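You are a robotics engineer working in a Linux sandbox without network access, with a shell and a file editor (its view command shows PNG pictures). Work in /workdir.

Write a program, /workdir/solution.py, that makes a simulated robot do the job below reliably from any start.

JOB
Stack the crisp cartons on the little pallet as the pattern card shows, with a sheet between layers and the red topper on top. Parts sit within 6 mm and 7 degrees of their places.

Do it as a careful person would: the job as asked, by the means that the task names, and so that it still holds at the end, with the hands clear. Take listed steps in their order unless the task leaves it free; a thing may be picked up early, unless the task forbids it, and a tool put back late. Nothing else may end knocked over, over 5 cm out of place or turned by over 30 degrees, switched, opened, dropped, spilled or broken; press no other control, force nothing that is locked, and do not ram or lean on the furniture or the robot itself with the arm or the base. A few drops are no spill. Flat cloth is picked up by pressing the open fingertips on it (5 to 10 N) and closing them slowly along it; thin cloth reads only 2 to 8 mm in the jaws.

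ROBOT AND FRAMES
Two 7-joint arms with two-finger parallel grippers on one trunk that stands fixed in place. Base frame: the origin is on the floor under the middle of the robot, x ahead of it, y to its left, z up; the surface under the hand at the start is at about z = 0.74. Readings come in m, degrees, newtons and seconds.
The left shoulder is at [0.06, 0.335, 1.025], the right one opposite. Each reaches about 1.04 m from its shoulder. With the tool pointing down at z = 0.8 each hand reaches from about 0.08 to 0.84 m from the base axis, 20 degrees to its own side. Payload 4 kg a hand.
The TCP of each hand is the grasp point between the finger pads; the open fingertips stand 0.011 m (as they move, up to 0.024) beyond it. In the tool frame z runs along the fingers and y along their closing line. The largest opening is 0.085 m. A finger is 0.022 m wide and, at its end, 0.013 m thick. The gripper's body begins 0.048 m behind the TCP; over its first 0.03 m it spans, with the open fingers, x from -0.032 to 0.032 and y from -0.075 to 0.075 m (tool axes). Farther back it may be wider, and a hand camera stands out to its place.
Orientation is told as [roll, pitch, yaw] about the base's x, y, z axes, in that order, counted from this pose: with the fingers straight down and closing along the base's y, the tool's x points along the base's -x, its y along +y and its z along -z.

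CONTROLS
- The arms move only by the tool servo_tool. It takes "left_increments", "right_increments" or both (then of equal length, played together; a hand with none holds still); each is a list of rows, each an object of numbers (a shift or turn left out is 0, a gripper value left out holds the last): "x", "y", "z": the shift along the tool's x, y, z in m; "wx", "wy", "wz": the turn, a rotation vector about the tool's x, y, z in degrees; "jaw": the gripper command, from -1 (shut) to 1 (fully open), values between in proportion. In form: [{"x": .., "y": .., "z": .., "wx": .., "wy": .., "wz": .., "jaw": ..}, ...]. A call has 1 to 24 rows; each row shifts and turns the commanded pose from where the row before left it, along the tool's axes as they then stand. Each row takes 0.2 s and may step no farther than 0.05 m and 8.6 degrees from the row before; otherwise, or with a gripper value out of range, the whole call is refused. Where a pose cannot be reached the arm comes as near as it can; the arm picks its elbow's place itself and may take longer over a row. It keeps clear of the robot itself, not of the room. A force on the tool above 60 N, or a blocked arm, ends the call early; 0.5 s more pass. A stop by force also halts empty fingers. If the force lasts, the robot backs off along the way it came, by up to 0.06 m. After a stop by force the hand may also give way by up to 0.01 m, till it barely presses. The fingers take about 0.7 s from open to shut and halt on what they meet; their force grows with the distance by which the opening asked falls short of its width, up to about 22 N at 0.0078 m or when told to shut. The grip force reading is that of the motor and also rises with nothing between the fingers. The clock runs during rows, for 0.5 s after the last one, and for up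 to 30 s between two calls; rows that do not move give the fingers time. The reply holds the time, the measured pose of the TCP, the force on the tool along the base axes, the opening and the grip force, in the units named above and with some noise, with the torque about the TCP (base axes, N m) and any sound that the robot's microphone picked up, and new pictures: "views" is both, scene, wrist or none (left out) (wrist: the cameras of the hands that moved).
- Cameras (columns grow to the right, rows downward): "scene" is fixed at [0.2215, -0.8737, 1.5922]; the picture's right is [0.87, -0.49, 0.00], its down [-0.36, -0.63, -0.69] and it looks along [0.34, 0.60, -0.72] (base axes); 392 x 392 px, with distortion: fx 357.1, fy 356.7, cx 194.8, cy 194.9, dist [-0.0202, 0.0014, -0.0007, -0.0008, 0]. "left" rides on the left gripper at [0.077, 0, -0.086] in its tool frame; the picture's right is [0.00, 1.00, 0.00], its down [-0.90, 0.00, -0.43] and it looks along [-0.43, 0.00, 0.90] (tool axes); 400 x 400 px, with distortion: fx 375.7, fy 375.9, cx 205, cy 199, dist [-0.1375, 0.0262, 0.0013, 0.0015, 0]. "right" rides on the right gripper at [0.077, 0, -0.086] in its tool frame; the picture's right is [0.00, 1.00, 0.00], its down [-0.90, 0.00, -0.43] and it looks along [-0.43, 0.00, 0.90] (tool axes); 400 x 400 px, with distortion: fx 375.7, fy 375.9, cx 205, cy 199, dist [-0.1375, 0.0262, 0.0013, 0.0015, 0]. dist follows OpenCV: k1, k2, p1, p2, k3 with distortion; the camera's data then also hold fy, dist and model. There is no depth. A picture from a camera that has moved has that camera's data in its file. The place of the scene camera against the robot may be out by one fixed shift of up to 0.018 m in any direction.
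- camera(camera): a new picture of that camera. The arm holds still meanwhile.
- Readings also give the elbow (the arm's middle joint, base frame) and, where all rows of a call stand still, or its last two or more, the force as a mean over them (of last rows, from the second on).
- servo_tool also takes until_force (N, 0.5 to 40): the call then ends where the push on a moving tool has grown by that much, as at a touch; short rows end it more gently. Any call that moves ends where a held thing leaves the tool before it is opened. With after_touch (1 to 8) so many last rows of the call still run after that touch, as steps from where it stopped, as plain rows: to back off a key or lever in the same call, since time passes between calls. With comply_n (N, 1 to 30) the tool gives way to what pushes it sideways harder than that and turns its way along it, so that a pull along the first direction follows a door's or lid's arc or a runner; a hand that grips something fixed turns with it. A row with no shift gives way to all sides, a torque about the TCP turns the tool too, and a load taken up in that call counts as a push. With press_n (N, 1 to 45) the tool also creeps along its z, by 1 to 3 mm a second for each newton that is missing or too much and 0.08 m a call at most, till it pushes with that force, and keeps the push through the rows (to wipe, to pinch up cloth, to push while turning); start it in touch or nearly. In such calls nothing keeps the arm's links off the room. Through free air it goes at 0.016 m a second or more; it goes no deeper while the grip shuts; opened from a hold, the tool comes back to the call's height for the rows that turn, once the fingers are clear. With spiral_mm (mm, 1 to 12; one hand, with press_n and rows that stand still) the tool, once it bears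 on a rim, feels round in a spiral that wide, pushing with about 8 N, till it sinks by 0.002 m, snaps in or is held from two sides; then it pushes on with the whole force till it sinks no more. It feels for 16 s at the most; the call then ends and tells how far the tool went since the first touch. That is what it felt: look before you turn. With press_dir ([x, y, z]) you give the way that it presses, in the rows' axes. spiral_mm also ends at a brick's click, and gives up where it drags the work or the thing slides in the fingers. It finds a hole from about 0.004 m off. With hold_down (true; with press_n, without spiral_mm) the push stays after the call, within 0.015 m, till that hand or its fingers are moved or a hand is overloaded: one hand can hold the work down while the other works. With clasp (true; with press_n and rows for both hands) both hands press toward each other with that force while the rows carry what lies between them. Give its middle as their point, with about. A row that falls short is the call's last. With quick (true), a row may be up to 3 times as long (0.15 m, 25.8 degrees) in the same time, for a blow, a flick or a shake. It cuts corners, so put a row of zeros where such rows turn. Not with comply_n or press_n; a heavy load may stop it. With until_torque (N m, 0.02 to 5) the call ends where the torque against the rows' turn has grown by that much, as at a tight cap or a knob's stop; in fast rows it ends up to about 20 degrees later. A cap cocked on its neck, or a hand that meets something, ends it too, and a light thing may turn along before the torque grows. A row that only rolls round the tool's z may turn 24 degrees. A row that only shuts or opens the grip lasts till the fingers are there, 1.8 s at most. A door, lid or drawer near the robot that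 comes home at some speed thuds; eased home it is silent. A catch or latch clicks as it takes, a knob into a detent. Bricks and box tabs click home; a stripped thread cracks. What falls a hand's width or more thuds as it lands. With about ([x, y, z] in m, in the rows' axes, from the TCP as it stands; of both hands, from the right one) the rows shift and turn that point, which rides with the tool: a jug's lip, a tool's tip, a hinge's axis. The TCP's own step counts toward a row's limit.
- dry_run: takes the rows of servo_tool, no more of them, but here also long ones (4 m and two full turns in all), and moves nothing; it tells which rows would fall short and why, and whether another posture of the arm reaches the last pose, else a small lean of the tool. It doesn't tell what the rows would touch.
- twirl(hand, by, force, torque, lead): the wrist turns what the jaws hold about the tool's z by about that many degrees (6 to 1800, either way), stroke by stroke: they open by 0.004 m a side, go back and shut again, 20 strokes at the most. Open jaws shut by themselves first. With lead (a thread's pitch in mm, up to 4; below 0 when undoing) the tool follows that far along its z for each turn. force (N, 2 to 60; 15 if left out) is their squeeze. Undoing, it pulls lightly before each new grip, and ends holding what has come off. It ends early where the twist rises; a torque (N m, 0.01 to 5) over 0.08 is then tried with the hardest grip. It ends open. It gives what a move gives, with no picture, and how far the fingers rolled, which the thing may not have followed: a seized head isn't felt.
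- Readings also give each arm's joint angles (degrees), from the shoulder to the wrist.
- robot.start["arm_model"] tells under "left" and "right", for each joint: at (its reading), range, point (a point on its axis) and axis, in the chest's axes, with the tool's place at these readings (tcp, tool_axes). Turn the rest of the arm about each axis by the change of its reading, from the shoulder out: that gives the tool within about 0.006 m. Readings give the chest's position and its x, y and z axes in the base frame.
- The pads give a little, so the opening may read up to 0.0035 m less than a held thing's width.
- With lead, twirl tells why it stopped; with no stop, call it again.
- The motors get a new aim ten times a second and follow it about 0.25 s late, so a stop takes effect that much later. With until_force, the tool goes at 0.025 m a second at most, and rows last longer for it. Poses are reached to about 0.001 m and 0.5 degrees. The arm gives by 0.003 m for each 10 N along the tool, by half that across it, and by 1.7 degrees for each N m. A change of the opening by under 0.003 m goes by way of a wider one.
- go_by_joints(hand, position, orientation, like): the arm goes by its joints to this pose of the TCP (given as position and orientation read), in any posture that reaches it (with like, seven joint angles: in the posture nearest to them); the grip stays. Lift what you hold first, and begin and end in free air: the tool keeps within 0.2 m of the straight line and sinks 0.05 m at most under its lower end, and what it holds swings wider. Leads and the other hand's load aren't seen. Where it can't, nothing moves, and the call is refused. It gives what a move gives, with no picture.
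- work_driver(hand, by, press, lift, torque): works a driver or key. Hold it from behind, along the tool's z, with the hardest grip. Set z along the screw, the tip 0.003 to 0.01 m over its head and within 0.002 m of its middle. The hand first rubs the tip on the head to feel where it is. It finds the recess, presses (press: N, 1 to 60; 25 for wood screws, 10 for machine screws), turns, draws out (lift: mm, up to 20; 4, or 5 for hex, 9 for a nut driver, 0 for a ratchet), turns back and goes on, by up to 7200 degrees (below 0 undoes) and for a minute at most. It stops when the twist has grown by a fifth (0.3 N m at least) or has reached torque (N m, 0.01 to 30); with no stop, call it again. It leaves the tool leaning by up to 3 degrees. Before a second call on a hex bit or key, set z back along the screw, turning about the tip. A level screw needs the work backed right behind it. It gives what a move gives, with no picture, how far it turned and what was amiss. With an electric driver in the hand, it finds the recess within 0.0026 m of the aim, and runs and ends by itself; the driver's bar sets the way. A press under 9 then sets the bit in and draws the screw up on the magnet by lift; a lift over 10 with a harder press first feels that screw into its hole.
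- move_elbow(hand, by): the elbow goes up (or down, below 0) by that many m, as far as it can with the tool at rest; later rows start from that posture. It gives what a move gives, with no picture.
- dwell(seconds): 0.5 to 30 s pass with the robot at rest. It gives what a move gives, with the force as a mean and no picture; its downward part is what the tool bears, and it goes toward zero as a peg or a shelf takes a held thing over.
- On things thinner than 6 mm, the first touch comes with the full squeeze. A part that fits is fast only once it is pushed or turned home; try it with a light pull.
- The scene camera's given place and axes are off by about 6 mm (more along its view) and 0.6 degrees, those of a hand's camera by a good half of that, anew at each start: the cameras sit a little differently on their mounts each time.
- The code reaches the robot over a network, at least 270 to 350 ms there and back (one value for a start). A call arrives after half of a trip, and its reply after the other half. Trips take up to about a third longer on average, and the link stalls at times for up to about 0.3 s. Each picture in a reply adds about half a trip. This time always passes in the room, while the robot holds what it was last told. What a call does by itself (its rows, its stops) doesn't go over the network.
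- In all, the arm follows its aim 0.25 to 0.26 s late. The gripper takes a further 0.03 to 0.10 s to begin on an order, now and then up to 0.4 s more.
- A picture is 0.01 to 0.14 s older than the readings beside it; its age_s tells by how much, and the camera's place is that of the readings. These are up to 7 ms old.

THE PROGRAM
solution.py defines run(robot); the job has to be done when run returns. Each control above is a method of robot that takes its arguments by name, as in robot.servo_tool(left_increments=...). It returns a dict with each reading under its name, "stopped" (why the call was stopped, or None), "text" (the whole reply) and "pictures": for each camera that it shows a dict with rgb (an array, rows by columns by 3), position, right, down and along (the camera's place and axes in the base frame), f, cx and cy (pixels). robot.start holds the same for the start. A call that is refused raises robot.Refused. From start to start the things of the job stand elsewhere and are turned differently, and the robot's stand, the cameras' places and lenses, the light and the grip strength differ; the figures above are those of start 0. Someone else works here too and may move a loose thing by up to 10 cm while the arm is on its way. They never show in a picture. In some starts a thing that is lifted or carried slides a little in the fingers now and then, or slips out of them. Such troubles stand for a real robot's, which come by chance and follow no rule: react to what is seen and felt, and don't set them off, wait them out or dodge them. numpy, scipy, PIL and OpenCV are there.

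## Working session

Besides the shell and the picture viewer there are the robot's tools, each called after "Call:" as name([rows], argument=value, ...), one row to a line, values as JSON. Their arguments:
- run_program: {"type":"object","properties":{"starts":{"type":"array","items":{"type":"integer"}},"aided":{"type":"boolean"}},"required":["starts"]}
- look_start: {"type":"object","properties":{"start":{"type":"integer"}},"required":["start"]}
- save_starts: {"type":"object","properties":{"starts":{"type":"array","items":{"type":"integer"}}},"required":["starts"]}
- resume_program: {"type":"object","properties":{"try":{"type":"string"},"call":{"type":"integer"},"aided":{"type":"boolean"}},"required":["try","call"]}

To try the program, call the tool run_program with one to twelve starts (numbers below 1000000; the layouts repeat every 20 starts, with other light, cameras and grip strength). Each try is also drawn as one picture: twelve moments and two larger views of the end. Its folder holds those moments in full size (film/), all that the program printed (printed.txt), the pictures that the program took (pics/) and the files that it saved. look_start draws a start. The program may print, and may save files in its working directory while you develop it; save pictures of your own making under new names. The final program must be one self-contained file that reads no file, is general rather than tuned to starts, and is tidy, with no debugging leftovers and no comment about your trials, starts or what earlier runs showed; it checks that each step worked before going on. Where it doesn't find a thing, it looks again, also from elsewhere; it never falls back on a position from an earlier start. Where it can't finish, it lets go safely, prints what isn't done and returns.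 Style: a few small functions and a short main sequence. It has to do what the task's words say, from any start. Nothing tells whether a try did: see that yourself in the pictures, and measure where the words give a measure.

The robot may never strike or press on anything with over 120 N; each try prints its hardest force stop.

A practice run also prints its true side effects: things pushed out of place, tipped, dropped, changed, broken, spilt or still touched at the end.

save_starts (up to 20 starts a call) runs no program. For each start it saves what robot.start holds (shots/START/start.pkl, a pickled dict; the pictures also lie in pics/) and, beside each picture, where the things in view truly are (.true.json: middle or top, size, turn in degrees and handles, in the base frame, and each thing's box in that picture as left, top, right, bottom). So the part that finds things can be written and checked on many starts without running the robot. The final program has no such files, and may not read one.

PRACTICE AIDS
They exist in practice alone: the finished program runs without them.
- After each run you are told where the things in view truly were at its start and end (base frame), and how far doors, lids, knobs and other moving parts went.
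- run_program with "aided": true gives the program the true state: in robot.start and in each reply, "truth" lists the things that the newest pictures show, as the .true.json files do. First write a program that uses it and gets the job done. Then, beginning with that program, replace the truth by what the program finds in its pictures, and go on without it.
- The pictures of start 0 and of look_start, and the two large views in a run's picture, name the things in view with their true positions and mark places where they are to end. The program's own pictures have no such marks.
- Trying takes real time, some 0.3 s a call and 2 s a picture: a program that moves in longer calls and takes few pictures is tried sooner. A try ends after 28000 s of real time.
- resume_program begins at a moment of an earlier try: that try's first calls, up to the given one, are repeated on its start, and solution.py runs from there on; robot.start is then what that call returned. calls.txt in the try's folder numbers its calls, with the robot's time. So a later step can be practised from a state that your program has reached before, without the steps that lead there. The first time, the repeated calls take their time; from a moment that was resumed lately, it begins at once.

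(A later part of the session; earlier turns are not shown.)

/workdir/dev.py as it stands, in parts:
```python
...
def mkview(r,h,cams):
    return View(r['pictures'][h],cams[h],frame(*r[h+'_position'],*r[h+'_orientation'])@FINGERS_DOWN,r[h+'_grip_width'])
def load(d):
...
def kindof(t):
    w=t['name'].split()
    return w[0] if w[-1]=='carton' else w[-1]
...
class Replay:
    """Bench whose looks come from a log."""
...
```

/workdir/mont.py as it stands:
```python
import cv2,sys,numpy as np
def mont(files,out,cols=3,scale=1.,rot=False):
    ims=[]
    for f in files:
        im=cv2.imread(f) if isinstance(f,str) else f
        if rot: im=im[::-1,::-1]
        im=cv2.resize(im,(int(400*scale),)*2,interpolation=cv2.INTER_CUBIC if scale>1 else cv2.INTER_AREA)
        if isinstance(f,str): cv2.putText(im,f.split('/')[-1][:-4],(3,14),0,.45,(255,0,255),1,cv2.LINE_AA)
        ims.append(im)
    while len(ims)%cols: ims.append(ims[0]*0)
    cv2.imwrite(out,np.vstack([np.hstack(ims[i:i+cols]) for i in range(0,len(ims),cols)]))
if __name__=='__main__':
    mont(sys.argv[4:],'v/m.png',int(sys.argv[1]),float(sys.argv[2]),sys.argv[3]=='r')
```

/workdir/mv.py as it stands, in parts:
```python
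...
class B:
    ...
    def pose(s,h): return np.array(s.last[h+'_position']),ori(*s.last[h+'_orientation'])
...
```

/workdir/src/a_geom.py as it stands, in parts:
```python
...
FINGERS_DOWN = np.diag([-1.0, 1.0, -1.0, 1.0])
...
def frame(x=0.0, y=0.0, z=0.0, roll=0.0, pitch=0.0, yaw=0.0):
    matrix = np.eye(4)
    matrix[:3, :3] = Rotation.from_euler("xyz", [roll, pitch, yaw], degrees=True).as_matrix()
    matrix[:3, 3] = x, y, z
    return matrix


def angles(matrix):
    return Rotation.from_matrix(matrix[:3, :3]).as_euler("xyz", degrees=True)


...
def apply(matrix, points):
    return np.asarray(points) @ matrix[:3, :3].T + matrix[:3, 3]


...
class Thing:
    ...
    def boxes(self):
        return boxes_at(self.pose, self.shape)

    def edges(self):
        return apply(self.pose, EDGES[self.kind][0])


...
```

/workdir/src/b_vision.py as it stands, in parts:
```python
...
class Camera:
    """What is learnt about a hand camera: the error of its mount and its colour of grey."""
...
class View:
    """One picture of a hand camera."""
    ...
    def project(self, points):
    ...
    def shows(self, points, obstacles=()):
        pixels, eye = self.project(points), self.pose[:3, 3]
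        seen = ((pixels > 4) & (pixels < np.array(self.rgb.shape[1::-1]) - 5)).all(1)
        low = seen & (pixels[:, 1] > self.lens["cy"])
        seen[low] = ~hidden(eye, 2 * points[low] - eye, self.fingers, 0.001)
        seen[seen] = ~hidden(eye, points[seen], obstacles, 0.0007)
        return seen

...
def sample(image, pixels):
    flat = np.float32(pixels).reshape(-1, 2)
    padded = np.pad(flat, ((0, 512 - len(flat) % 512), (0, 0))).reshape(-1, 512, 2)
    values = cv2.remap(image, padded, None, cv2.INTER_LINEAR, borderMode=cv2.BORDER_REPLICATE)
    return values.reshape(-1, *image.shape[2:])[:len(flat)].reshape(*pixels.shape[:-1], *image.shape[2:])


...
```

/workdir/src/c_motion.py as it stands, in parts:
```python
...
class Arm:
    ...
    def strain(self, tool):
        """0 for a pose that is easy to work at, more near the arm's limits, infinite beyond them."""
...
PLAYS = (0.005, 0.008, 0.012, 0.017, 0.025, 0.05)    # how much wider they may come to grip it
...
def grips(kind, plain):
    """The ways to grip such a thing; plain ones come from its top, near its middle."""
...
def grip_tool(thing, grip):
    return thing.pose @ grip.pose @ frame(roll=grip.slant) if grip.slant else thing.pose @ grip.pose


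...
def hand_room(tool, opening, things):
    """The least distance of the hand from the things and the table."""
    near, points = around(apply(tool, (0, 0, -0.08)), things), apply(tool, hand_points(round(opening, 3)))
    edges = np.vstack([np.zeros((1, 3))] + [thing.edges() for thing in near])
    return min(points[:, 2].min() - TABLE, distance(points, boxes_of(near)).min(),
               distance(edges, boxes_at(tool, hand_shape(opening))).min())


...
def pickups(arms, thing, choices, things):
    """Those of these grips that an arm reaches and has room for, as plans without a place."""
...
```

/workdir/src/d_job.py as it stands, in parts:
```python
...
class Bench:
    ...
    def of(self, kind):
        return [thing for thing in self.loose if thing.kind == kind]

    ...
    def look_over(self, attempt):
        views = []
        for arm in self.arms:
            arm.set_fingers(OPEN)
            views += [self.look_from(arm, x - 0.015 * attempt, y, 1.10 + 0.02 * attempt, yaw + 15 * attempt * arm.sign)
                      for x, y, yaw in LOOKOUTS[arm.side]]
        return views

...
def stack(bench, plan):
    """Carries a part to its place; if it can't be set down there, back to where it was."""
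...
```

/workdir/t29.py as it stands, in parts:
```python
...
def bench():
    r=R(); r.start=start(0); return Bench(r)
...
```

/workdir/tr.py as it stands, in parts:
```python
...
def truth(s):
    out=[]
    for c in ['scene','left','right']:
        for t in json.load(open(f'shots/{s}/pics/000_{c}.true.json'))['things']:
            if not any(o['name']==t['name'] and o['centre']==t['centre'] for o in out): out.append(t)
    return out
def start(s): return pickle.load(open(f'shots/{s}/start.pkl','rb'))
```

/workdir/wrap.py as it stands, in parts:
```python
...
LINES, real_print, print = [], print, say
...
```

View /workdir/runs/017_start727/film.png

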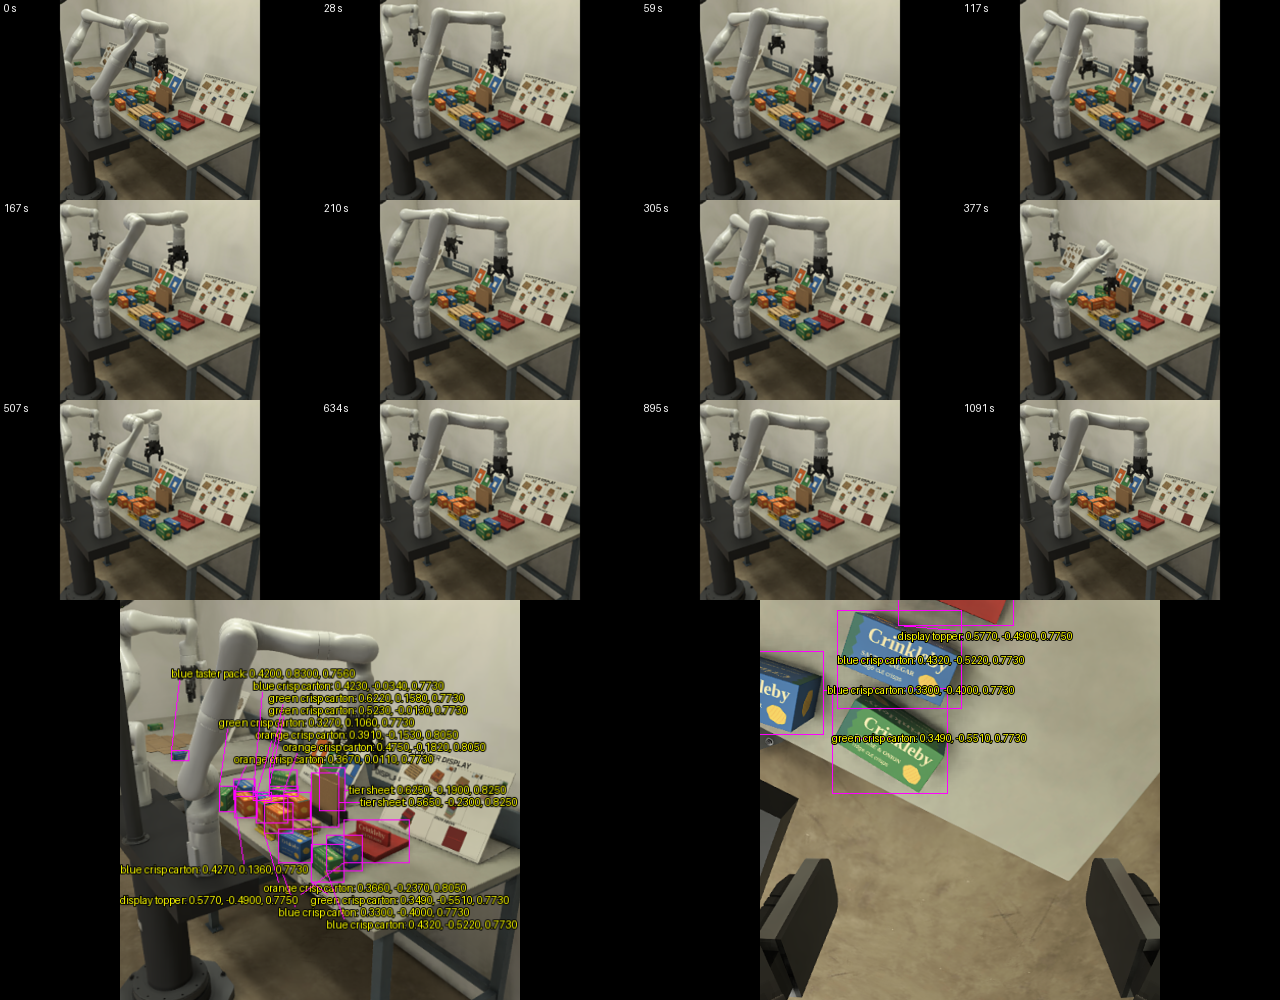

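```bash
cd /workdir && cat > t35.py <<'E'
# states rebuilt from the 'update' lines of full.txt
from t29 import *
import re
def from_line(line,pallet,built=()):
    b=bench(); b.built=[Thing('pallet',frame(*pallet,.772,yaw=90)),Thing('rack',frame(pallet[0]+.175,pallet[1],.74,yaw=90))]; b.level=.772
    for k,x,y,z,a,t in re.findall(r'\b([ogbst])(-?\d+),(-?\d+),(-?\d+)/(-?\d+)(?:T(\d+))?',line):
        kind={'o':'orange','g':'green','b':'blue','s':'sheet','t':'topper'}[k]
        z=float(z)/1e3
        if abs(z-.7725)<.001: z=.773
        b.loose.append(Thing(kind,frame(float(x)/1e3,float(y)/1e3,z,roll=float(t or 0),yaw=float(a))))
    return b
def plot(b,extra=(),out='v/m.png'):
    im=np.full((900,560,3),255,np.uint8); col={'orange':(0,140,255),'green':(0,160,0),'blue':(255,80,0),'sheet':(60,100,150),'topper':(0,0,255)}
    f=lambda P:np.int32(np.c_[(P[:,0]-.15)*900,(0.35-P[:,1])*900])
    for t in b.things:
        for at,h in t.boxes():
            cv2.polylines(im,[cv2.convexHull(f(apply(at,np.array(list(itertools.product((-1,1),repeat=3)))*h)))],True,col.get(t.kind,(90,90,90)),1,cv2.LINE_AA)
    for at,h in extra: cv2.polylines(im,[cv2.convexHull(f(apply(at,np.array(list(itertools.product((-1,1),repeat=3)))*h)))],True,(255,0,255),1,cv2.LINE_AA)
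    cv2.imwrite(out,im); return im
if __name__=='__main__':
    L=[l for l in open('runs/017_start727/full.txt') if 'update' in l][3]
    b=from_line(L,(.42,-.21)); plot(b)
    o=b.loose[-1]
    for t in (o,b.of('blue')[1]):
        P=pickups(b.arms,t,grips(t.kind,False),b.things)
        print(t.kind,len(P),[(p.arm.side,round(p.cost,1),(p.grip.pose[:3,3]*1e3).round(),p.opening,angles(grip_tool(t,p.grip)@FINGERS_DOWN).round()) for p in sorted(P,key=lambda p:p.cost)[:6]])
    for g in grips('orange',False):
        T=grip_tool(o,g)
        if abs(g.pose[0,3])>.03 and g.pose[2,3]>.02 and T[2,2]<-.6: print((g.pose[:3,3]*1e3).round(),angles(T@FINGERS_DOWN).round(),[round(1e3*hand_room(T,g.width+p,b.things),1) for p in PLAYS[:4]],[round(a.strain(T),1) for a in b.arms])
E
export OMP_NUM_THREADS=1 OPENBLAS_NUM_THREADS=1; python3 t35.py; sed -n 148,166p runs/017_start727/calls.txt | cut -c1-200
```

```text
orange 6 [('right', np.float64(2.7), array([40.,  0., 23.]), np.float64(0.061399999999999996), array([  0.,   0., -96.])), ('left', np.float64(2.7), array([40.,  0., 23.]), np.float64(0.061399999999999996), array([ 0.,  0., 84.])), ('left', np.float64(3.0), array([40.,  0., 23.]), np.float64(0.061399999999999996), array([  0.,   0., -96.])), ('right', np.float64(3.1), array([28.,  0., 23.]), 0.085, array([  0.,   0., -96.])), ('left', np.float64(3.1), array([28.,  0., 23.]), 0.085, array([ 0.,  0., 84.])), ('left', np.float64(3.4), array([28.,  0., 23.]), 0.085, array([  0.,   0., -96.]))]
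blue 12 [('right', np.float64(2.0), array([-40.,   0.,  23.]), np.float64(0.0744), array([  0.,   0., -97.])), ('left', np.float64(2.0), array([-40.,   0.,  23.]), np.float64(0.0744), array([ 0.,  0., 83.])), ('left', np.float64(2.4), array([-40.,   0.,  23.]), np.float64(0.0744), array([  0.,   0., -97.])), ('right', np.float64(2.4), array([-40.,   0.,  23.]), np.float64(0.0744), array([ 0.,  0., 83.])), ('right', np.float64(3.2), array([-40.,   0.,  23.]), 0.085, array([  0., -25., -97.])), ('left', np.float64(3.2), array([-40.,   0.,  23.]), 0.085, array([ 0., 25., 83.]))]
[40.  0. 23.] [  0. -45. -96.] [np.float64(-9.5), np.float64(-9.1), np.float64(-8.4), np.float64(-7.5)] [np.float64(4.3), np.float64(3.6)]
[40.  0. 23.] [  0. -25. -96.] [np.float64(-0.2), np.float64(0.4), np.float64(1.2), np.float64(-0.0)] [np.float64(1.1), np.float64(1.2)]
[40.  0. 23.] [  0.   0. -96.] [np.float64(2.3), np.float64(3.8), np.float64(5.8), np.float64(3.9)] [np.float64(0.0), np.float64(0.3)]
[40.  0. 23.] [  0.  25. -96.] [np.float64(0.2), np.float64(0.4), np.float64(1.2), np.float64(0.8)] [np.float64(1.1), np.float64(1.6)]
[40.  0. 23.] [  0.  45. -96.] [np.float64(-5.7), np.float64(-5.1), np.float64(-4.9), np.float64(-4.8)] [np.float64(3.5), np.float64(4.2)]
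[-40.   0.  23.] [  0. -45. -96.] [np.float64(-9.9), np.float64(-9.9), np.float64(-9.9), np.float64(-11.7)] [np.float64(3.5), np.float64(3.6)]
[-40.   0.  23.] [  0. -25. -96.] [np.float64(-5.7), np.float64(-7.2), np.float64(-9.2), np.float64(-11.7)] [np.float64(1.1), np.float64(1.3)]
[-40.   0.  23.] [  0.   0. -96.] [np.float64(-5.6), np.float64(-7.1), np.float64(-9.1), np.float64(-11.6)] [np.float64(0.0), np.float64(0.4)]
[-40.   0.  23.] [  0.  25. -96.] [np.float64(-5.7), np.float64(-7.2), np.float64(-9.1), np.float64(-11.6)] [np.float64(1.1), np.float64(1.7)]
[-40.   0.  23.] [  0.  45. -96.] [np.float64(-13.7), np.float64(-13.7), np.float64(-13.7), np.float64(-13.7)] [np.float64(3.5), inf]
[-40.   0.  23.] [  0. -45.  84.] [np.float64(-13.7), np.float64(-13.7), np.float64(-13.7), np.float64(-13.7)] [np.float64(3.7), np.float64(3.5)]
[-40.   0.  23.] [  0. -25.  84.] [np.float64(-20.7), np.float64(-20.7), np.float64(-20.7), np.float64(-20.7)] [np.float64(1.4), np.float64(1.1)]
[-40.   0.  23.] [ 0.  0. 84.] [np.float64(-5.6), np.float64(-7.1), np.float64(-9.1), np.float64(-11.6)] [np.float64(0.6), np.float64(0.0)]
[-40.   0.  23.] [ 0. 25. 84.] [np.float64(-5.7), np.float64(-7.2), np.float64(-9.2), np.float64(-11.7)] [inf, np.float64(1.1)]
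[-40.   0.  23.] [ 0. 45. 84.] [np.float64(-9.5), np.float64(-9.1), np.float64(-9.3), np.float64(-11.7)] [inf, np.float64(3.5)]
[40.  0. 23.] [  0. -45.  84.] [np.float64(-5.7), np.float64(-5.1), np.float64(-4.9), np.float64(-4.8)] [np.float64(3.8), np.float64(3.5)]
[40.  0. 23.] [  0. -25.  84.] [np.float64(0.2), np.float64(0.4), np.float64(1.2), np.float64(0.8)] [np.float64(1.6), np.float64(1.1)]
[40.  0. 23.] [ 0.  0. 84.] [np.float64(2.3), np.float64(3.8), np.float64(5.8), np.float64(3.9)] [inf, np.float64(0.0)]
[40.  0. 23.] [ 0. 25. 84.] [np.float64(-0.2), np.float64(0.4), np.float64(1.2), np.float64(-0.0)] [inf, np.float64(1.1)]
[40.  0. 23.] [ 0. 45. 84.] [np.float64(-9.5), np.float64(-9.1), np.float64(-8.4), np.float64(-7.5)] [inf, np.float64(3.5)]
148 409.9 s servo_tool
149 411.1 s servo_tool
150 444.6 s servo_tool
151 446.4 s servo_tool
152 447.6 s servo_tool
153 448.7 s servo_tool
154 449.9 s servo_tool
155 451.0 s servo_tool
156 452.6 s servo_tool
157 454.3 s servo_tool
158 456.0 s servo_tool
159 457.1 s servo_tool
160 458.3 s servo_tool
161 460.2 s servo_tool
162 462.4 s servo_tool
163 463.7 s servo_tool
164 469.6 s servo_tool
165 470.9 s servo_tool
166 506.7 s servo_tool
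```

View /workdir/v/m.png

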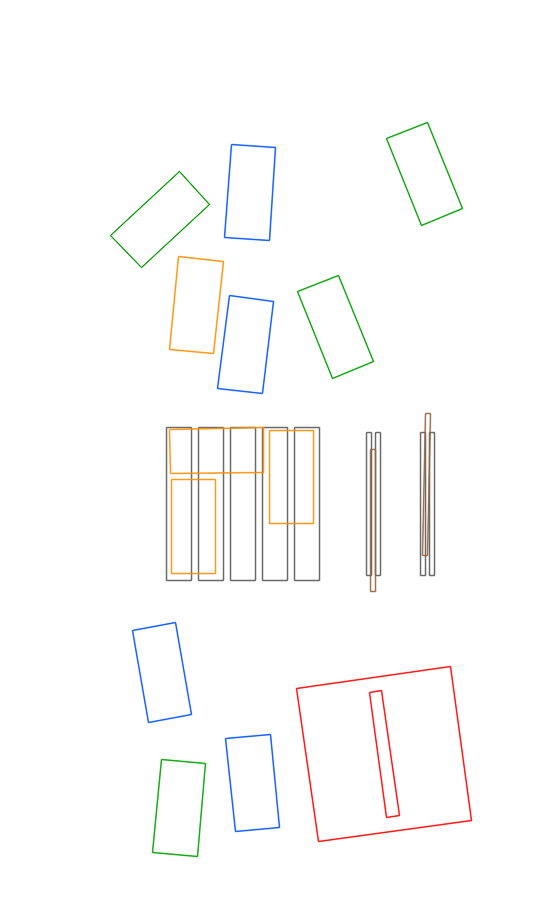

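```bash
cd /workdir && cat tr.py; python3 - <<'E'
import cv2,glob
from mont import mont
fs=[f'shots/{s}/pics/000_scene.png' for s in (0,5,7,10,12,15)]
import os
print([os.path.exists(f) for f in fs], os.listdir('shots/0'), os.listdir('shots/0/pics'))
mont(fs,'v/m.png',3,1.0)
E
```

```text
import json,pickle,numpy as np
def truth(s):
    out=[]
    for c in ['scene','left','right']:
        for t in json.load(open(f'shots/{s}/pics/000_{c}.true.json'))['things']:
            if not any(o['name']==t['name'] and o['centre']==t['centre'] for o in out): out.append(t)
    return out
def start(s): return pickle.load(open(f'shots/{s}/start.pkl','rb'))
[True, True, True, True, True, True] ['start.pkl', 'pics'] ['000_scene.png', '000_left.json', '000_left.png', '000_scene.json', '000_scene.true.json', '000_right.true.json', '000_right.png', '000_left.true.json', '000_right.json']
```

View /workdir/v/m.png

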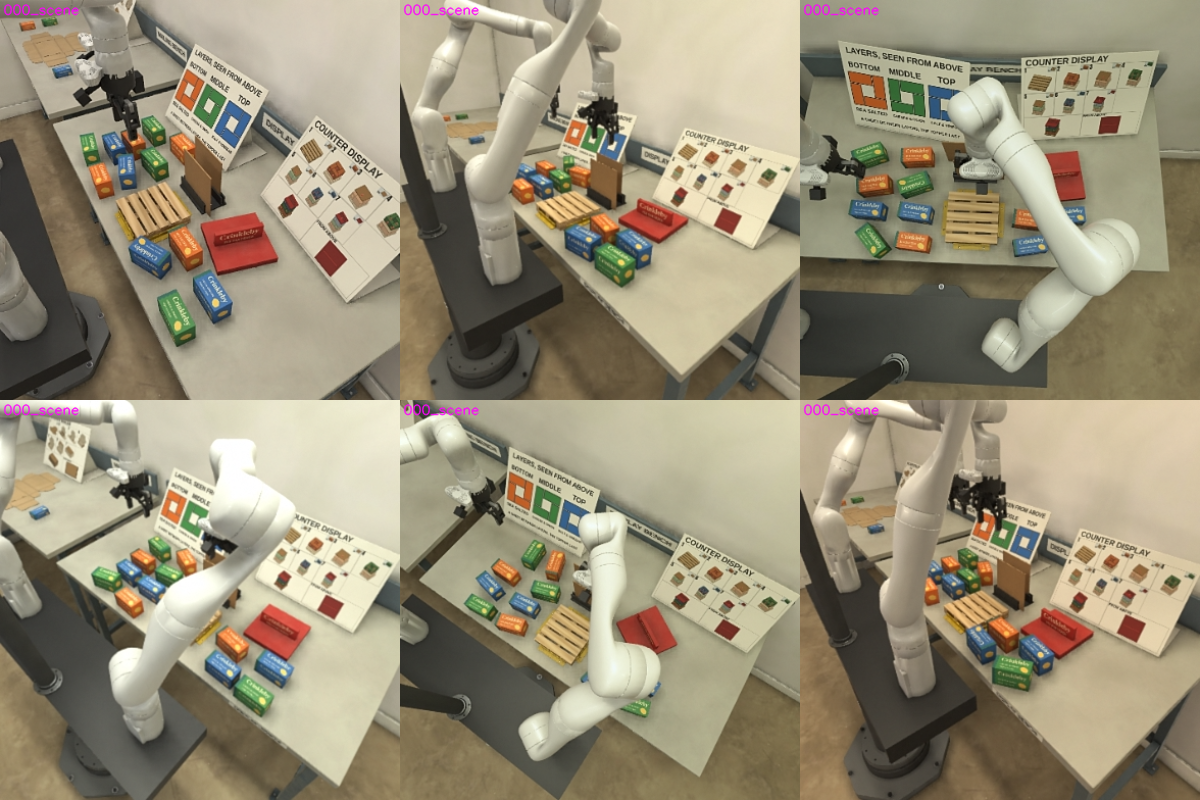

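```bash
cd /workdir && cat > t36.py <<'E'
from dev import *
from tr import truth,start
ims=[];acc=[]
for s in range(20):
    P=start(s)['pictures']['scene']; T=truth(s)
    p=[t for t in T if kindof(t)=='pallet']
    if p: p=np.array(p[0]['centre'][:2])
    else:
        sh=[t for t in T if kindof(t)=='sheet']; p=np.min([t['centre'][:2] for t in sh],0)-(.145,-.02)
    v=View(P,Camera(),np.eye(4),.085)
    xs=np.arange(.5,-.3,-.002); ys=np.arange(.8,-.8,-.002)
    G=np.stack(np.meshgrid(xs+p[0],ys+p[1],[.74],indexing='ij'),-1)[:,:,0]
    px=v.project(G); im=sample(v.rgb,px); im[((px<0)|(px>391)).any(-1)]=np.nan
    acc.append(im/np.nanmedian(im))
m=np.nanmedian(acc,0); m=np.uint8(np.clip(np.nan_to_num(m)*130,0,255))[...,::-1].copy()
for y in np.arange(-.7,.71,.1): 
    u=int((.8-y)/.002); cv2.line(m,(u,0),(u,400),(255,0,255) if abs(y)<.01 else (200,200,0),1); cv2.putText(m,'%.1f'%y,(u-12,395),0,.4,(255,255,255),1)
for x in np.arange(-.2,.41,.1):
    u=int((.5-x)/.002); cv2.line(m,(0,u),(800,u),(255,0,255) if abs(x)<.01 else (200,200,0),1); cv2.putText(m,'%.1f'%x,(2,u-2),0,.4,(255,255,255),1)
cv2.imwrite('v/m.png',cv2.resize(m,None,fx=1.4,fy=1.4))
E
python3 t36.py 2>&1 | tail -3
```

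```text
(no output)
```

View /workdir/v/m.png

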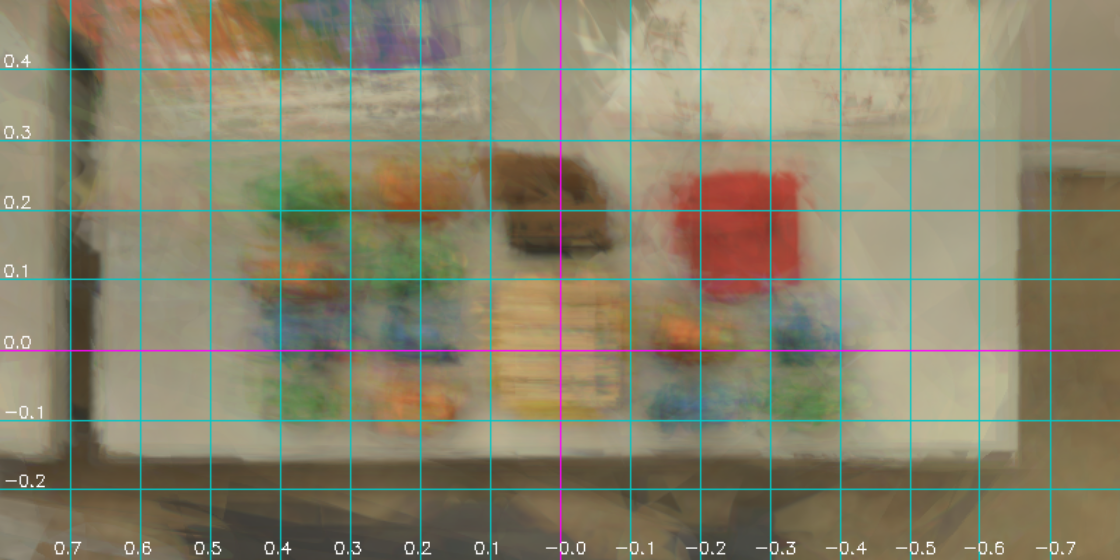

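```bash
cd /workdir && f(){ echo "=== $1"; sed -n "/$2/,\$p" runs/017_start$1/full.txt | sed -E 's/ [gb][0-9-]+,[0-9-]+,77[23]\/[0-9-]+//g; s/ s[0-9,-]+,825\/[0-9T-]+//g' | cut -c1-200 | head -$3; }; f 725 "test drop" 10; f 726 "85 288s" 6; f 730 "test drop" 48
```

```text
=== 725
[72 223s]   !! test drop in row 11
[73 228s] Looking again: the orange part left the fingers
[99 291s] update: missing {} o423,-134,805/90 o547,21,773/105 o285,44,773/89 t569,-396,740/97 o202,-221,773/12T179 
[99 291s] planned in 4 s
[99 291s] pick orange left cost 7.0 [ 202.9 -221.7  773. ] -> [ 369.6 -360.6  791.8] set_aside grip 0.0 0 [ -0.  -45.   12.2] [-0. 45. 90.] 0.0744
[102 316s]    locate orange resting 0.20 moved [ 1.1 -0.5  0. ] [ 0.  0. -0.] err [ -0.2   0.    0.    0.2 180. ]
[102 316s] Looking again: the orange part isn't where it was
[129 387s] update: missing {} o423,-134,805/90 o547,21,773/105 o285,44,773/89 t569,-396,740/97 o203,-222,773/12T179 
[129 387s] planned in 11 s
[129 387s] pick orange left cost 7.0 [ 203.9 -222.3  773. ] -> [ 369.6 -360.6  791.8] set_aside grip 0.0 0 [ -0.  -45.   12.3] [-0. 45. 90.] 0.0744
=== 726
[85 288s]    locate orange gripped 1.00 moved [-0.5 -0.8 -1.8] [ 0.  -0.3  0. ] err [ 0.4  0.2 -1.8  0.3  0. ]
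[85 288s]    sits orange True err [-0.4  0.7  0.   0.3  0. ]
[85 288s]    held 0.049 10.2
[85 288s]   !! test drop in row 11
[86 292s]   !! right None thud [0.4757, -0.1821, 0.9642] 0.0453
[86 292s] Looking again: the orange part left the fingers
=== 730
[76 236s]   !! test drop in row 11
[77 240s]   !! right None thud [0.401, -0.1272, 0.9497] 0.0451
[77 240s] Looking again: the orange part left the fingers
[103 306s] update: missing {} o502,173,773/89 o475,-131,805/89 o313,43,772/86 t578,-432,740/91 o501,130,773/89 
[103 306s] planned in 2 s
[103 306s] pick orange left cost 0.0 [501.6 130.8 773. ] -> [ 392.2 -104.1  805. ] stack grip 0.0 0 [ 0.   0.  89.1] [  0.    0.  179.9] 0.0744
[105 343s]    locate orange resting 0.61 moved [0.4 0.  0. ] [ 0.   0.  -0.2] err [  0.6 -42.9   0.   -0.1   0. ]
[113 354s]    locate orange gripped 1.00 moved [40.5 -2.2  5. ] [-0.  -1.1 -0. ] err [ 2.9 -2.5  5.  -1.3  0. ]
[113 354s]    sits orange False err [ -0.3 -42.9   0.   -1.3   0. ]
[115 358s] Looking again: the orange part wasn't gripped as meant
[142 427s] update: missing {} o502,173,773/89 o474,-130,805/89 o313,43,772/86 t578,-432,740/91 o502,131,773/88 
[142 427s] planned in 3 s
[142 427s] pick orange left cost 0.0 [503.  173.7 773. ] -> [ 392.2 -104.1  805. ] stack grip 0.0 0 [ 0.   0.  89.5] [  0.    0.  179.9] 0.0664
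[144 442s]    locate orange resting 1.00 moved [ 0. -0.  0.] [ 0.   0.  -0.1] err [ 1.  -0.3  0.  -0.6  0. ]
[152 453s]    locate orange gripped 1.00 moved [ 0.7 -0.6 -1.4] [ 0.   0.1 -0. ] err [ 0.2 -0.4 -1.4 -0.3  0. ]
[152 453s]    sits orange True err [-0.4 -1.2  0.  -0.3  0. ]
[152 453s]    held 0.0489 10.4
[154 459s]    follow orange 0.98 moved [-1.   1.5  0.1] [0.  0.2 0. ] err [ 2.  -1.9  0.8 -0.1  0. ]
[159 470s]    follow orange 0.98 moved [ 0.6  1.5 -0.3] [ 0.  -0.2  0. ] err [ 1.3 -1.6  0.3 -0.1  0. ]
[168 485s]    locate orange resting 0.97 moved [0.4 0.6 0. ] [ 0.   0.  -0.2] err [ 0.8 -0.7  0.  -0.3  0. ]
[168 485s] planned in 2 s
[168 485s] pick orange left cost 0.4 [314.   43.4 773. ] -> [ 364.8 -186.4  805. ] stack grip 0.0 0 [ 0.   0.  86.9] [ 0.   0.  89.9] 0.0744
[170 491s]    locate orange resting 1.00 moved [-0.4 -0.   0. ] [ 0.  0. -0.] err [ 1.  -0.  -0.  -0.1  0. ]
[178 502s]    locate orange gripped 0.96 moved [ 0.3 -0.7 -1.2] [0.  0.4 0. ] err [ 0.9  0.2 -1.2 -0.4  0. ]
[178 502s]    sits orange True err [ 0.2 -0.   0.  -0.4  0. ]
[178 502s]    held 0.0486 10.5
[180 507s]    follow orange 0.99 moved [ 0.7  0.3 -0.3] [-0.  -0.3  0. ] err [ 0.1  0.3 -0.5  0.1  0. ]
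[186 520s]    follow orange 0.99 moved [-0.8  0.1  0.1] [-0.   0.4 -0. ] err [ 0.3 -0.2 -0.7 -0.4  1. ]
[192 531s]    locate orange resting 1.00 moved [-0.  -1.2  0. ] [0.  0.  0.3] err [ 1.  -0.4  0.   0.2  0. ]
[192 531s] planned in 1 s
[192 531s] pick orange right cost 1.4 [502.5 131.2 773. ] -> [ 447.1 -213.8  805. ] stack grip 0.7 0 [  0.   0. -91.] [  0.    0.  179.9] 0.0744
[197 549s]    locate orange resting 0.37 moved [-1.5  5.4  0. ] [0.  0.  7.7] err [106.  233.8 -32.  -83.3   0. ]
[197 549s] Looking again: the orange part isn't where it was
[222 612s] update: missing {} o391,-103,805/179 o474,-130,805/89 o364,-184,805/90 t578,-432,740/91 o448,-103,805/-1 
[222 612s] planned in 2 s
[222 612s] pick orange right cost 2.1 [ 448.1 -103.7  805. ] -> [ 447.1 -213.8  805. ] stack grip 0.7 0 [  0.    0.  178.9] [  0.    0.  179.9] 0.085
[225 653s]    locate orange resting 0.93 moved [-19.4   0.3   0. ] [0.  0.  0.3] err [37.6  1.   0.  -0.8  0. ]
[225 653s] Looking again: the orange part isn't where it was
[250 716s] update: missing {} o391,-103,805/179 o474,-130,805/89 o365,-184,805/90 t578,-432,740/91 o448,-103,805/-1 
[250 716s] planned in 1 s
[250 716s] pick orange left cost 3.6 [ 448.  -103.8  805. ] -> [ 447.1 -213.8  805. ] stack grip 0.7 0 [ 0.  0. -1.] [ 0.   0.  -0.1] 0.085
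[253 733s]    locate orange resting 0.93 moved [ 1.9 -0.9  0. ] [0.  0.  0.3] err [-25.1  27.3   0.   89.3   0. ]
[260 744s]    locate orange gripped 0.60 moved [ 0.1 -0.1 -0.6] [0. 0. 0.] err [-25.   27.   -0.6  89.8   0. ]
[260 744s]    sits orange True err [-25.1  27.1   0.   89.8   0. ]
[260 744s]    held 0.049 10.3
[262 748s]    follow orange 0.87 moved [-0.5  0.3 -0.5] [-0.   0.6 -0. ] err [58.7 -0.5 -0.1 -0.3  0. ]
[268 759s]   !! test drop in row 3
[269 762s] Looking again: the orange part left the fingers
```

```bash
cd /workdir && sed -n "/445 1018s/,\$p" runs/017_start728/full.txt | sed -E 's/ s[0-9,-]+,825\/[0-9T-]+//g' | grep -v "planned\|held\|gripped\|follow" | cut -c1-190 | head -70
```

```text
[445 1018s]    sits blue True err [-0.   0.8  0.   0.2  0. ]
[445 1018s]   !! test drop in row 11
[446 1023s] Looking again: the blue part left the fingers
[472 1089s] update: missing {} b367,198,773/105 b423,-131,943/89 b340,-104,943/-179 t517,-429,740/92 b344,-433,764/-39T90 
[472 1089s] pick blue left cost 7.1 [ 344.2 -433.2  764.8] -> [309.1  40.6 791.8] set_aside grip 0.0 0 [ -0.1  45.  140.6] [  0. -45.  -0.] 0.085
[475 1130s]    locate blue resting 1.00 moved [-0.2 -0.  -1.6] [-0.  -0.2  0. ] err [ 0.1  2.2 -0.2 -0.5 90. ]
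[483 1143s]    sits blue True err [-2.2  1.2 -0.3 -0.5 90. ]
[496 1172s]    locate blue resting 0.97 moved [0.  1.3 1.3] [ 0.2  0.  -0. ] err [ -1.2   0.9  -0.2 -90.   90. ]
[496 1172s] pick blue right cost 7.1 [307.8  41.9 791.8] -> [309.1  40.6 773. ] set_aside grip 0.0 0 [  0.  -45.  -90.2] [  0.  45. 180.] 0.0744
[501 1192s]    locate blue resting 1.00 moved [ 0.  -0.4 -0.6] [ 0.1  0.  -0. ] err [ -0.8   0.3  -0.2 -90.   90. ]
[509 1203s]    sits blue True err [  0.2   0.3  -0.2 -23.3  90. ]
[518 1224s]    locate blue resting 1.00 moved [-0.3  0.2  0. ] [ 0.   0.  -0.5] err [-2.2 -0.1  0.  -0.5  0. ]
[518 1224s] pick blue right cost 0.2 [308.8  40.9 773. ] -> [ 314.2 -186.8  943. ] stack grip 0.0 0 [  0.    0.  179.5] [  0.    0.  -90.1] 0.0744
[520 1230s]    locate blue resting 1.00 moved [0.8 0.1 0. ] [ 0.   0.  -0.1] err [-1.5 -0.   0.  -0.6  0. ]
[529 1243s]    sits blue True err [-1.5  0.1  0.   0.5  0. ]
[548 1277s]    locate blue resting 1.00 moved [0.4 0.8 0. ] [ 0.   0.  -0.3] err [-0.6 -0.3  0.  -0.5  0. ]
[548 1277s] pick blue right cost 1.8 [367.4 198.8 773. ] -> [ 396.5 -214.2  943. ] stack grip 0.7 0 [  0.    0.  -74.5] [  0.    0.  179.9] 0.0744
[550 1283s]    locate blue resting 0.97 moved [-1.3  1.7  0. ] [ 0.   0.  -0.1] err [-0.9  0.1  0.  -0.5  0. ]
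[556 1292s]    sits blue True err [ 0.4 -0.1  0.  -0.6  0. ]
[556 1292s]   !! test drop in row 3
[557 1296s]   !! right None thud [0.3951, 0.1298, 0.9635] 0.0451
[557 1296s] Looking again: the blue part left the fingers
[573 1336s]   by joints right [-39.0, 19.1, -3.1, 69.7, 1.1, 91.4, 66.2]
[585 1367s] update: missing {} b423,-131,943/89 b340,-104,943/-179 t517,-429,740/92 b312,-185,943/89 b315,168,765/-84T90 
[585 1367s] pick blue left cost 9.1 [315.4 168.2 765.4] -> [ 309.1 -359.4  791.8] set_aside grip 0.0 0 [ -0.2 -25.1  95.5] [   0.   65. -180.] 0.085
[587 1404s]    locate blue resting 1.00 moved [ 1.6  0.  -0.1] [ 0.  -0.3  0. ] err [ 0.7 -0.3  0.4  0.2 90. ]
[595 1415s]    sits blue True err [-0.3 -0.4  0.4  0.  90. ]
[606 1431s]   !! left None thud [0.3184, -0.3164, 1.0715] 0.0764
[609 1435s]    locate blue resting 0.00 moved [  0.   19.9 -13.4] [16.8  0.   0. ] err [ 40.2 -72.   26.8  48.   90. ]
[609 1435s] Looking again: the blue part isn't where it was set down
[636 1508s] update: missing {} b422,-129,943/87 b349,-98,943/-179 t517,-429,740/92 b311,-180,943/87 b248,-273,765/-47T90 
[636 1508s] pick blue left cost 7.1 [ 248.3 -273.1  765.5] -> [309.1  40.6 791.8] set_aside grip 0.0 0 [ -0.5  44.9 131.7] [  0. -45.  -0.] 0.085
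[638 1545s]    locate blue resting 0.97 moved [-1.1 -0.  -1.2] [ 0.  -0.1  0. ] err [-0.6  2.6  0.5 -0.1 90. ]
[646 1556s]    sits blue True err [-2.1  3.   0.5  1.  90. ]
[658 1584s]    locate blue resting 1.00 moved [ 0.  -0.1  2.1] [-0.1  0.   0. ] err [ -0.8   0.7  -0.2 -85.   90. ]
[658 1584s] pick blue right cost 7.1 [309.2  42.7 791.8] -> [309.1  40.6 773. ] set_aside grip 0.0 0 [ -0.  -45.  -89.9] [  0.  45. 180.] 0.0744
[662 1603s]    locate blue resting 1.00 moved [ 0.  -0.3 -0.4] [-0.2  0.   0. ] err [ -0.6   0.4  -0.2 -85.   90. ]
[671 1616s]    sits blue True err [ 0.1  1.4 -0.2 11.4 90. ]
[680 1637s]    locate blue resting 1.00 moved [-0.9  1.1  0. ] [ 0.   0.  -0.1] err [-1.8 -0.3  0.  -0.1  0. ]
[680 1637s] pick blue right cost 1.3 [349.5 -98.9 943. ] -> [ 309.1 -359.4  773. ] set_aside grip 0.7 0 [   0.     0.  -179.2] [  0.   0. 180.] 0.0744
[682 1654s]    locate blue resting 1.00 moved [8.5 1.9 0. ] [ 0.   0.  -2.6] err [-1.   0.1  0.   0.2  0. ]
[689 1664s]    sits blue True err [-1.  -0.   0.   0.6  0. ]
[701 1689s]    locate blue resting 1.00 moved [0. 0. 0.] [ 0.   0.  -0.4] err [-1.9 -0.4  0.  -0.4  0. ]
[701 1689s] pick blue right cost 1.4 [ 311.4 -180.4  943. ] -> [ 341.7 -104.5  943. ] stack grip 0.0 0 [  0.    0.  -92.2] [  0.    0.  179.9] 0.0744
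[703 1697s]    locate blue resting 0.96 moved [ 0.  -0.3  0. ] [ 0.   0.  -0.2] err [-0.3  0.6  1.  -0.3  0. ]
[712 1709s]    sits blue True err [-0.2  0.6  1.  -0.7  0. ]
[726 1737s]    locate blue resting 1.00 moved [ 0.2 -0.1  0. ] [0.  0.  0.2] err [-1.1 -0.7  0.   0.1  0. ]
[726 1737s] pick blue right cost 1.2 [ 309.1 -359.4  773. ] -> [ 314.2 -186.8  943. ] stack grip 0.0 0 [  0.    0.  179.6] [  0.    0.  -90.1] 0.0744
[728 1744s]    locate blue resting 1.00 moved [-0.4 -0.1  0. ] [ 0.  0. -0.] err [-1.5 -0.3  0.  -0.5  0. ]
[736 1755s]    sits blue True err [-1.6  0.4  0.  -0.4  0. ]
[753 1787s]    locate blue resting 1.00 moved [-1.7 -1.1  0. ] [ 0.   0.  -0.3] err [-0.9 -0.1  0.  -0.4  0. ]
[753 1787s] pick blue right cost 2.5 [308.2  41.7 773. ] -> [ 396.5 -214.2  943. ] stack grip 0.7 0 [  0.    0.  179.9] [  0.    0.  179.9] 0.0744
[755 1793s]    locate blue resting 1.00 moved [0.6 0.3 0. ] [ 0.   0.  -0.1] err [-1.2 -0.   0.  -0.2  0. ]
[764 1806s]    sits blue True err [-1.2 -0.1  0.  -0.1  0. ]
[782 1841s]    locate blue resting 1.00 moved [0.2 0.3 0. ] [ 0.  0. -0.] err [-1.3  0.   0.  -0.1  0. ]
[782 1841s] Not done: the blue level and all above it; it stays out of place
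[785 1851s]   by joints right [-39.4, 18.8, -3.7, 70.1, 1.3, 91.0, 66.1]
```

```bash
cd /workdir && export OMP_NUM_THREADS=1 && grep update runs/017_start726/full.txt | sed -n 4p | cut -c1-400; python3 - <<'E'
from dev import *
R=Replay('runs/016_start709'); b=R.bench
V=b.look_over(0)
print('      '+' '.join('%4.0f'%(100*y) for y in np.arange(.5,-.86,-.07)))
for x in np.arange(.72,.19,-.06):
    print('%.2f  '%x+' '.join('%4d'%sum(v.shows(Thing('blue',frame(x,y,.773,yaw=90)).edges()).mean()>.9 for v in V) for y in np.arange(.5,-.86,-.07)))
E
```

```text
[112 354s] update: missing {} o517,165,773/90 g539,-23,773/101 g631,143,773/104 g356,136,773/89 g330,-529,773/102 b448,134,773/91 b448,-33,772/82 b422,-548,773/97 b324,-385,773/129 o321,-9,773/92 s625,-188,825/90T89 s569,-229,825/90T89 t579,-515,740/90 o508,-363,764/-53T89 o532,-134,795/63T30 
        50   43   36   29   22   15    8    1   -6  -13  -20  -27  -34  -41  -48  -55  -62  -69  -76  -83
0.72     1    1    1    1    1    2    1    2    1    1    3    2    1    1    1    2    0    0    0    0
0.66     1    1    1    1    1    2    1    2    2    3    3    2    2    2    2    2    1    1    1    0
0.60     1    1    3    2    3    4    2    3    2    3    3    2    2    3    3    3    1    1    1    0
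0.54     1    1    4    4    4    6    4    5    5    4    5    4    4    4    4    4    2    1    1    0
0.48     1    2    4    4    4    6    4    5    5    4    5    4    5    4    4    4    2    1    1    0
0.42     1    1    3    4    5    6    5    5    3    2    5    4    5    4    4    4    2    1    1    0
0.36     0    0    3    3    4    4    3    3    3    1    3    3    3    2    3    3    1    0    0    0
0.30     0    0    3    2    2    4    3    3    2    1    2    2    1    2    2    2    1    0    0    0
0.24     0    0    2    2    2    2    1    1    2    1    1    1    0    2    2    1    1    0    0    0
```

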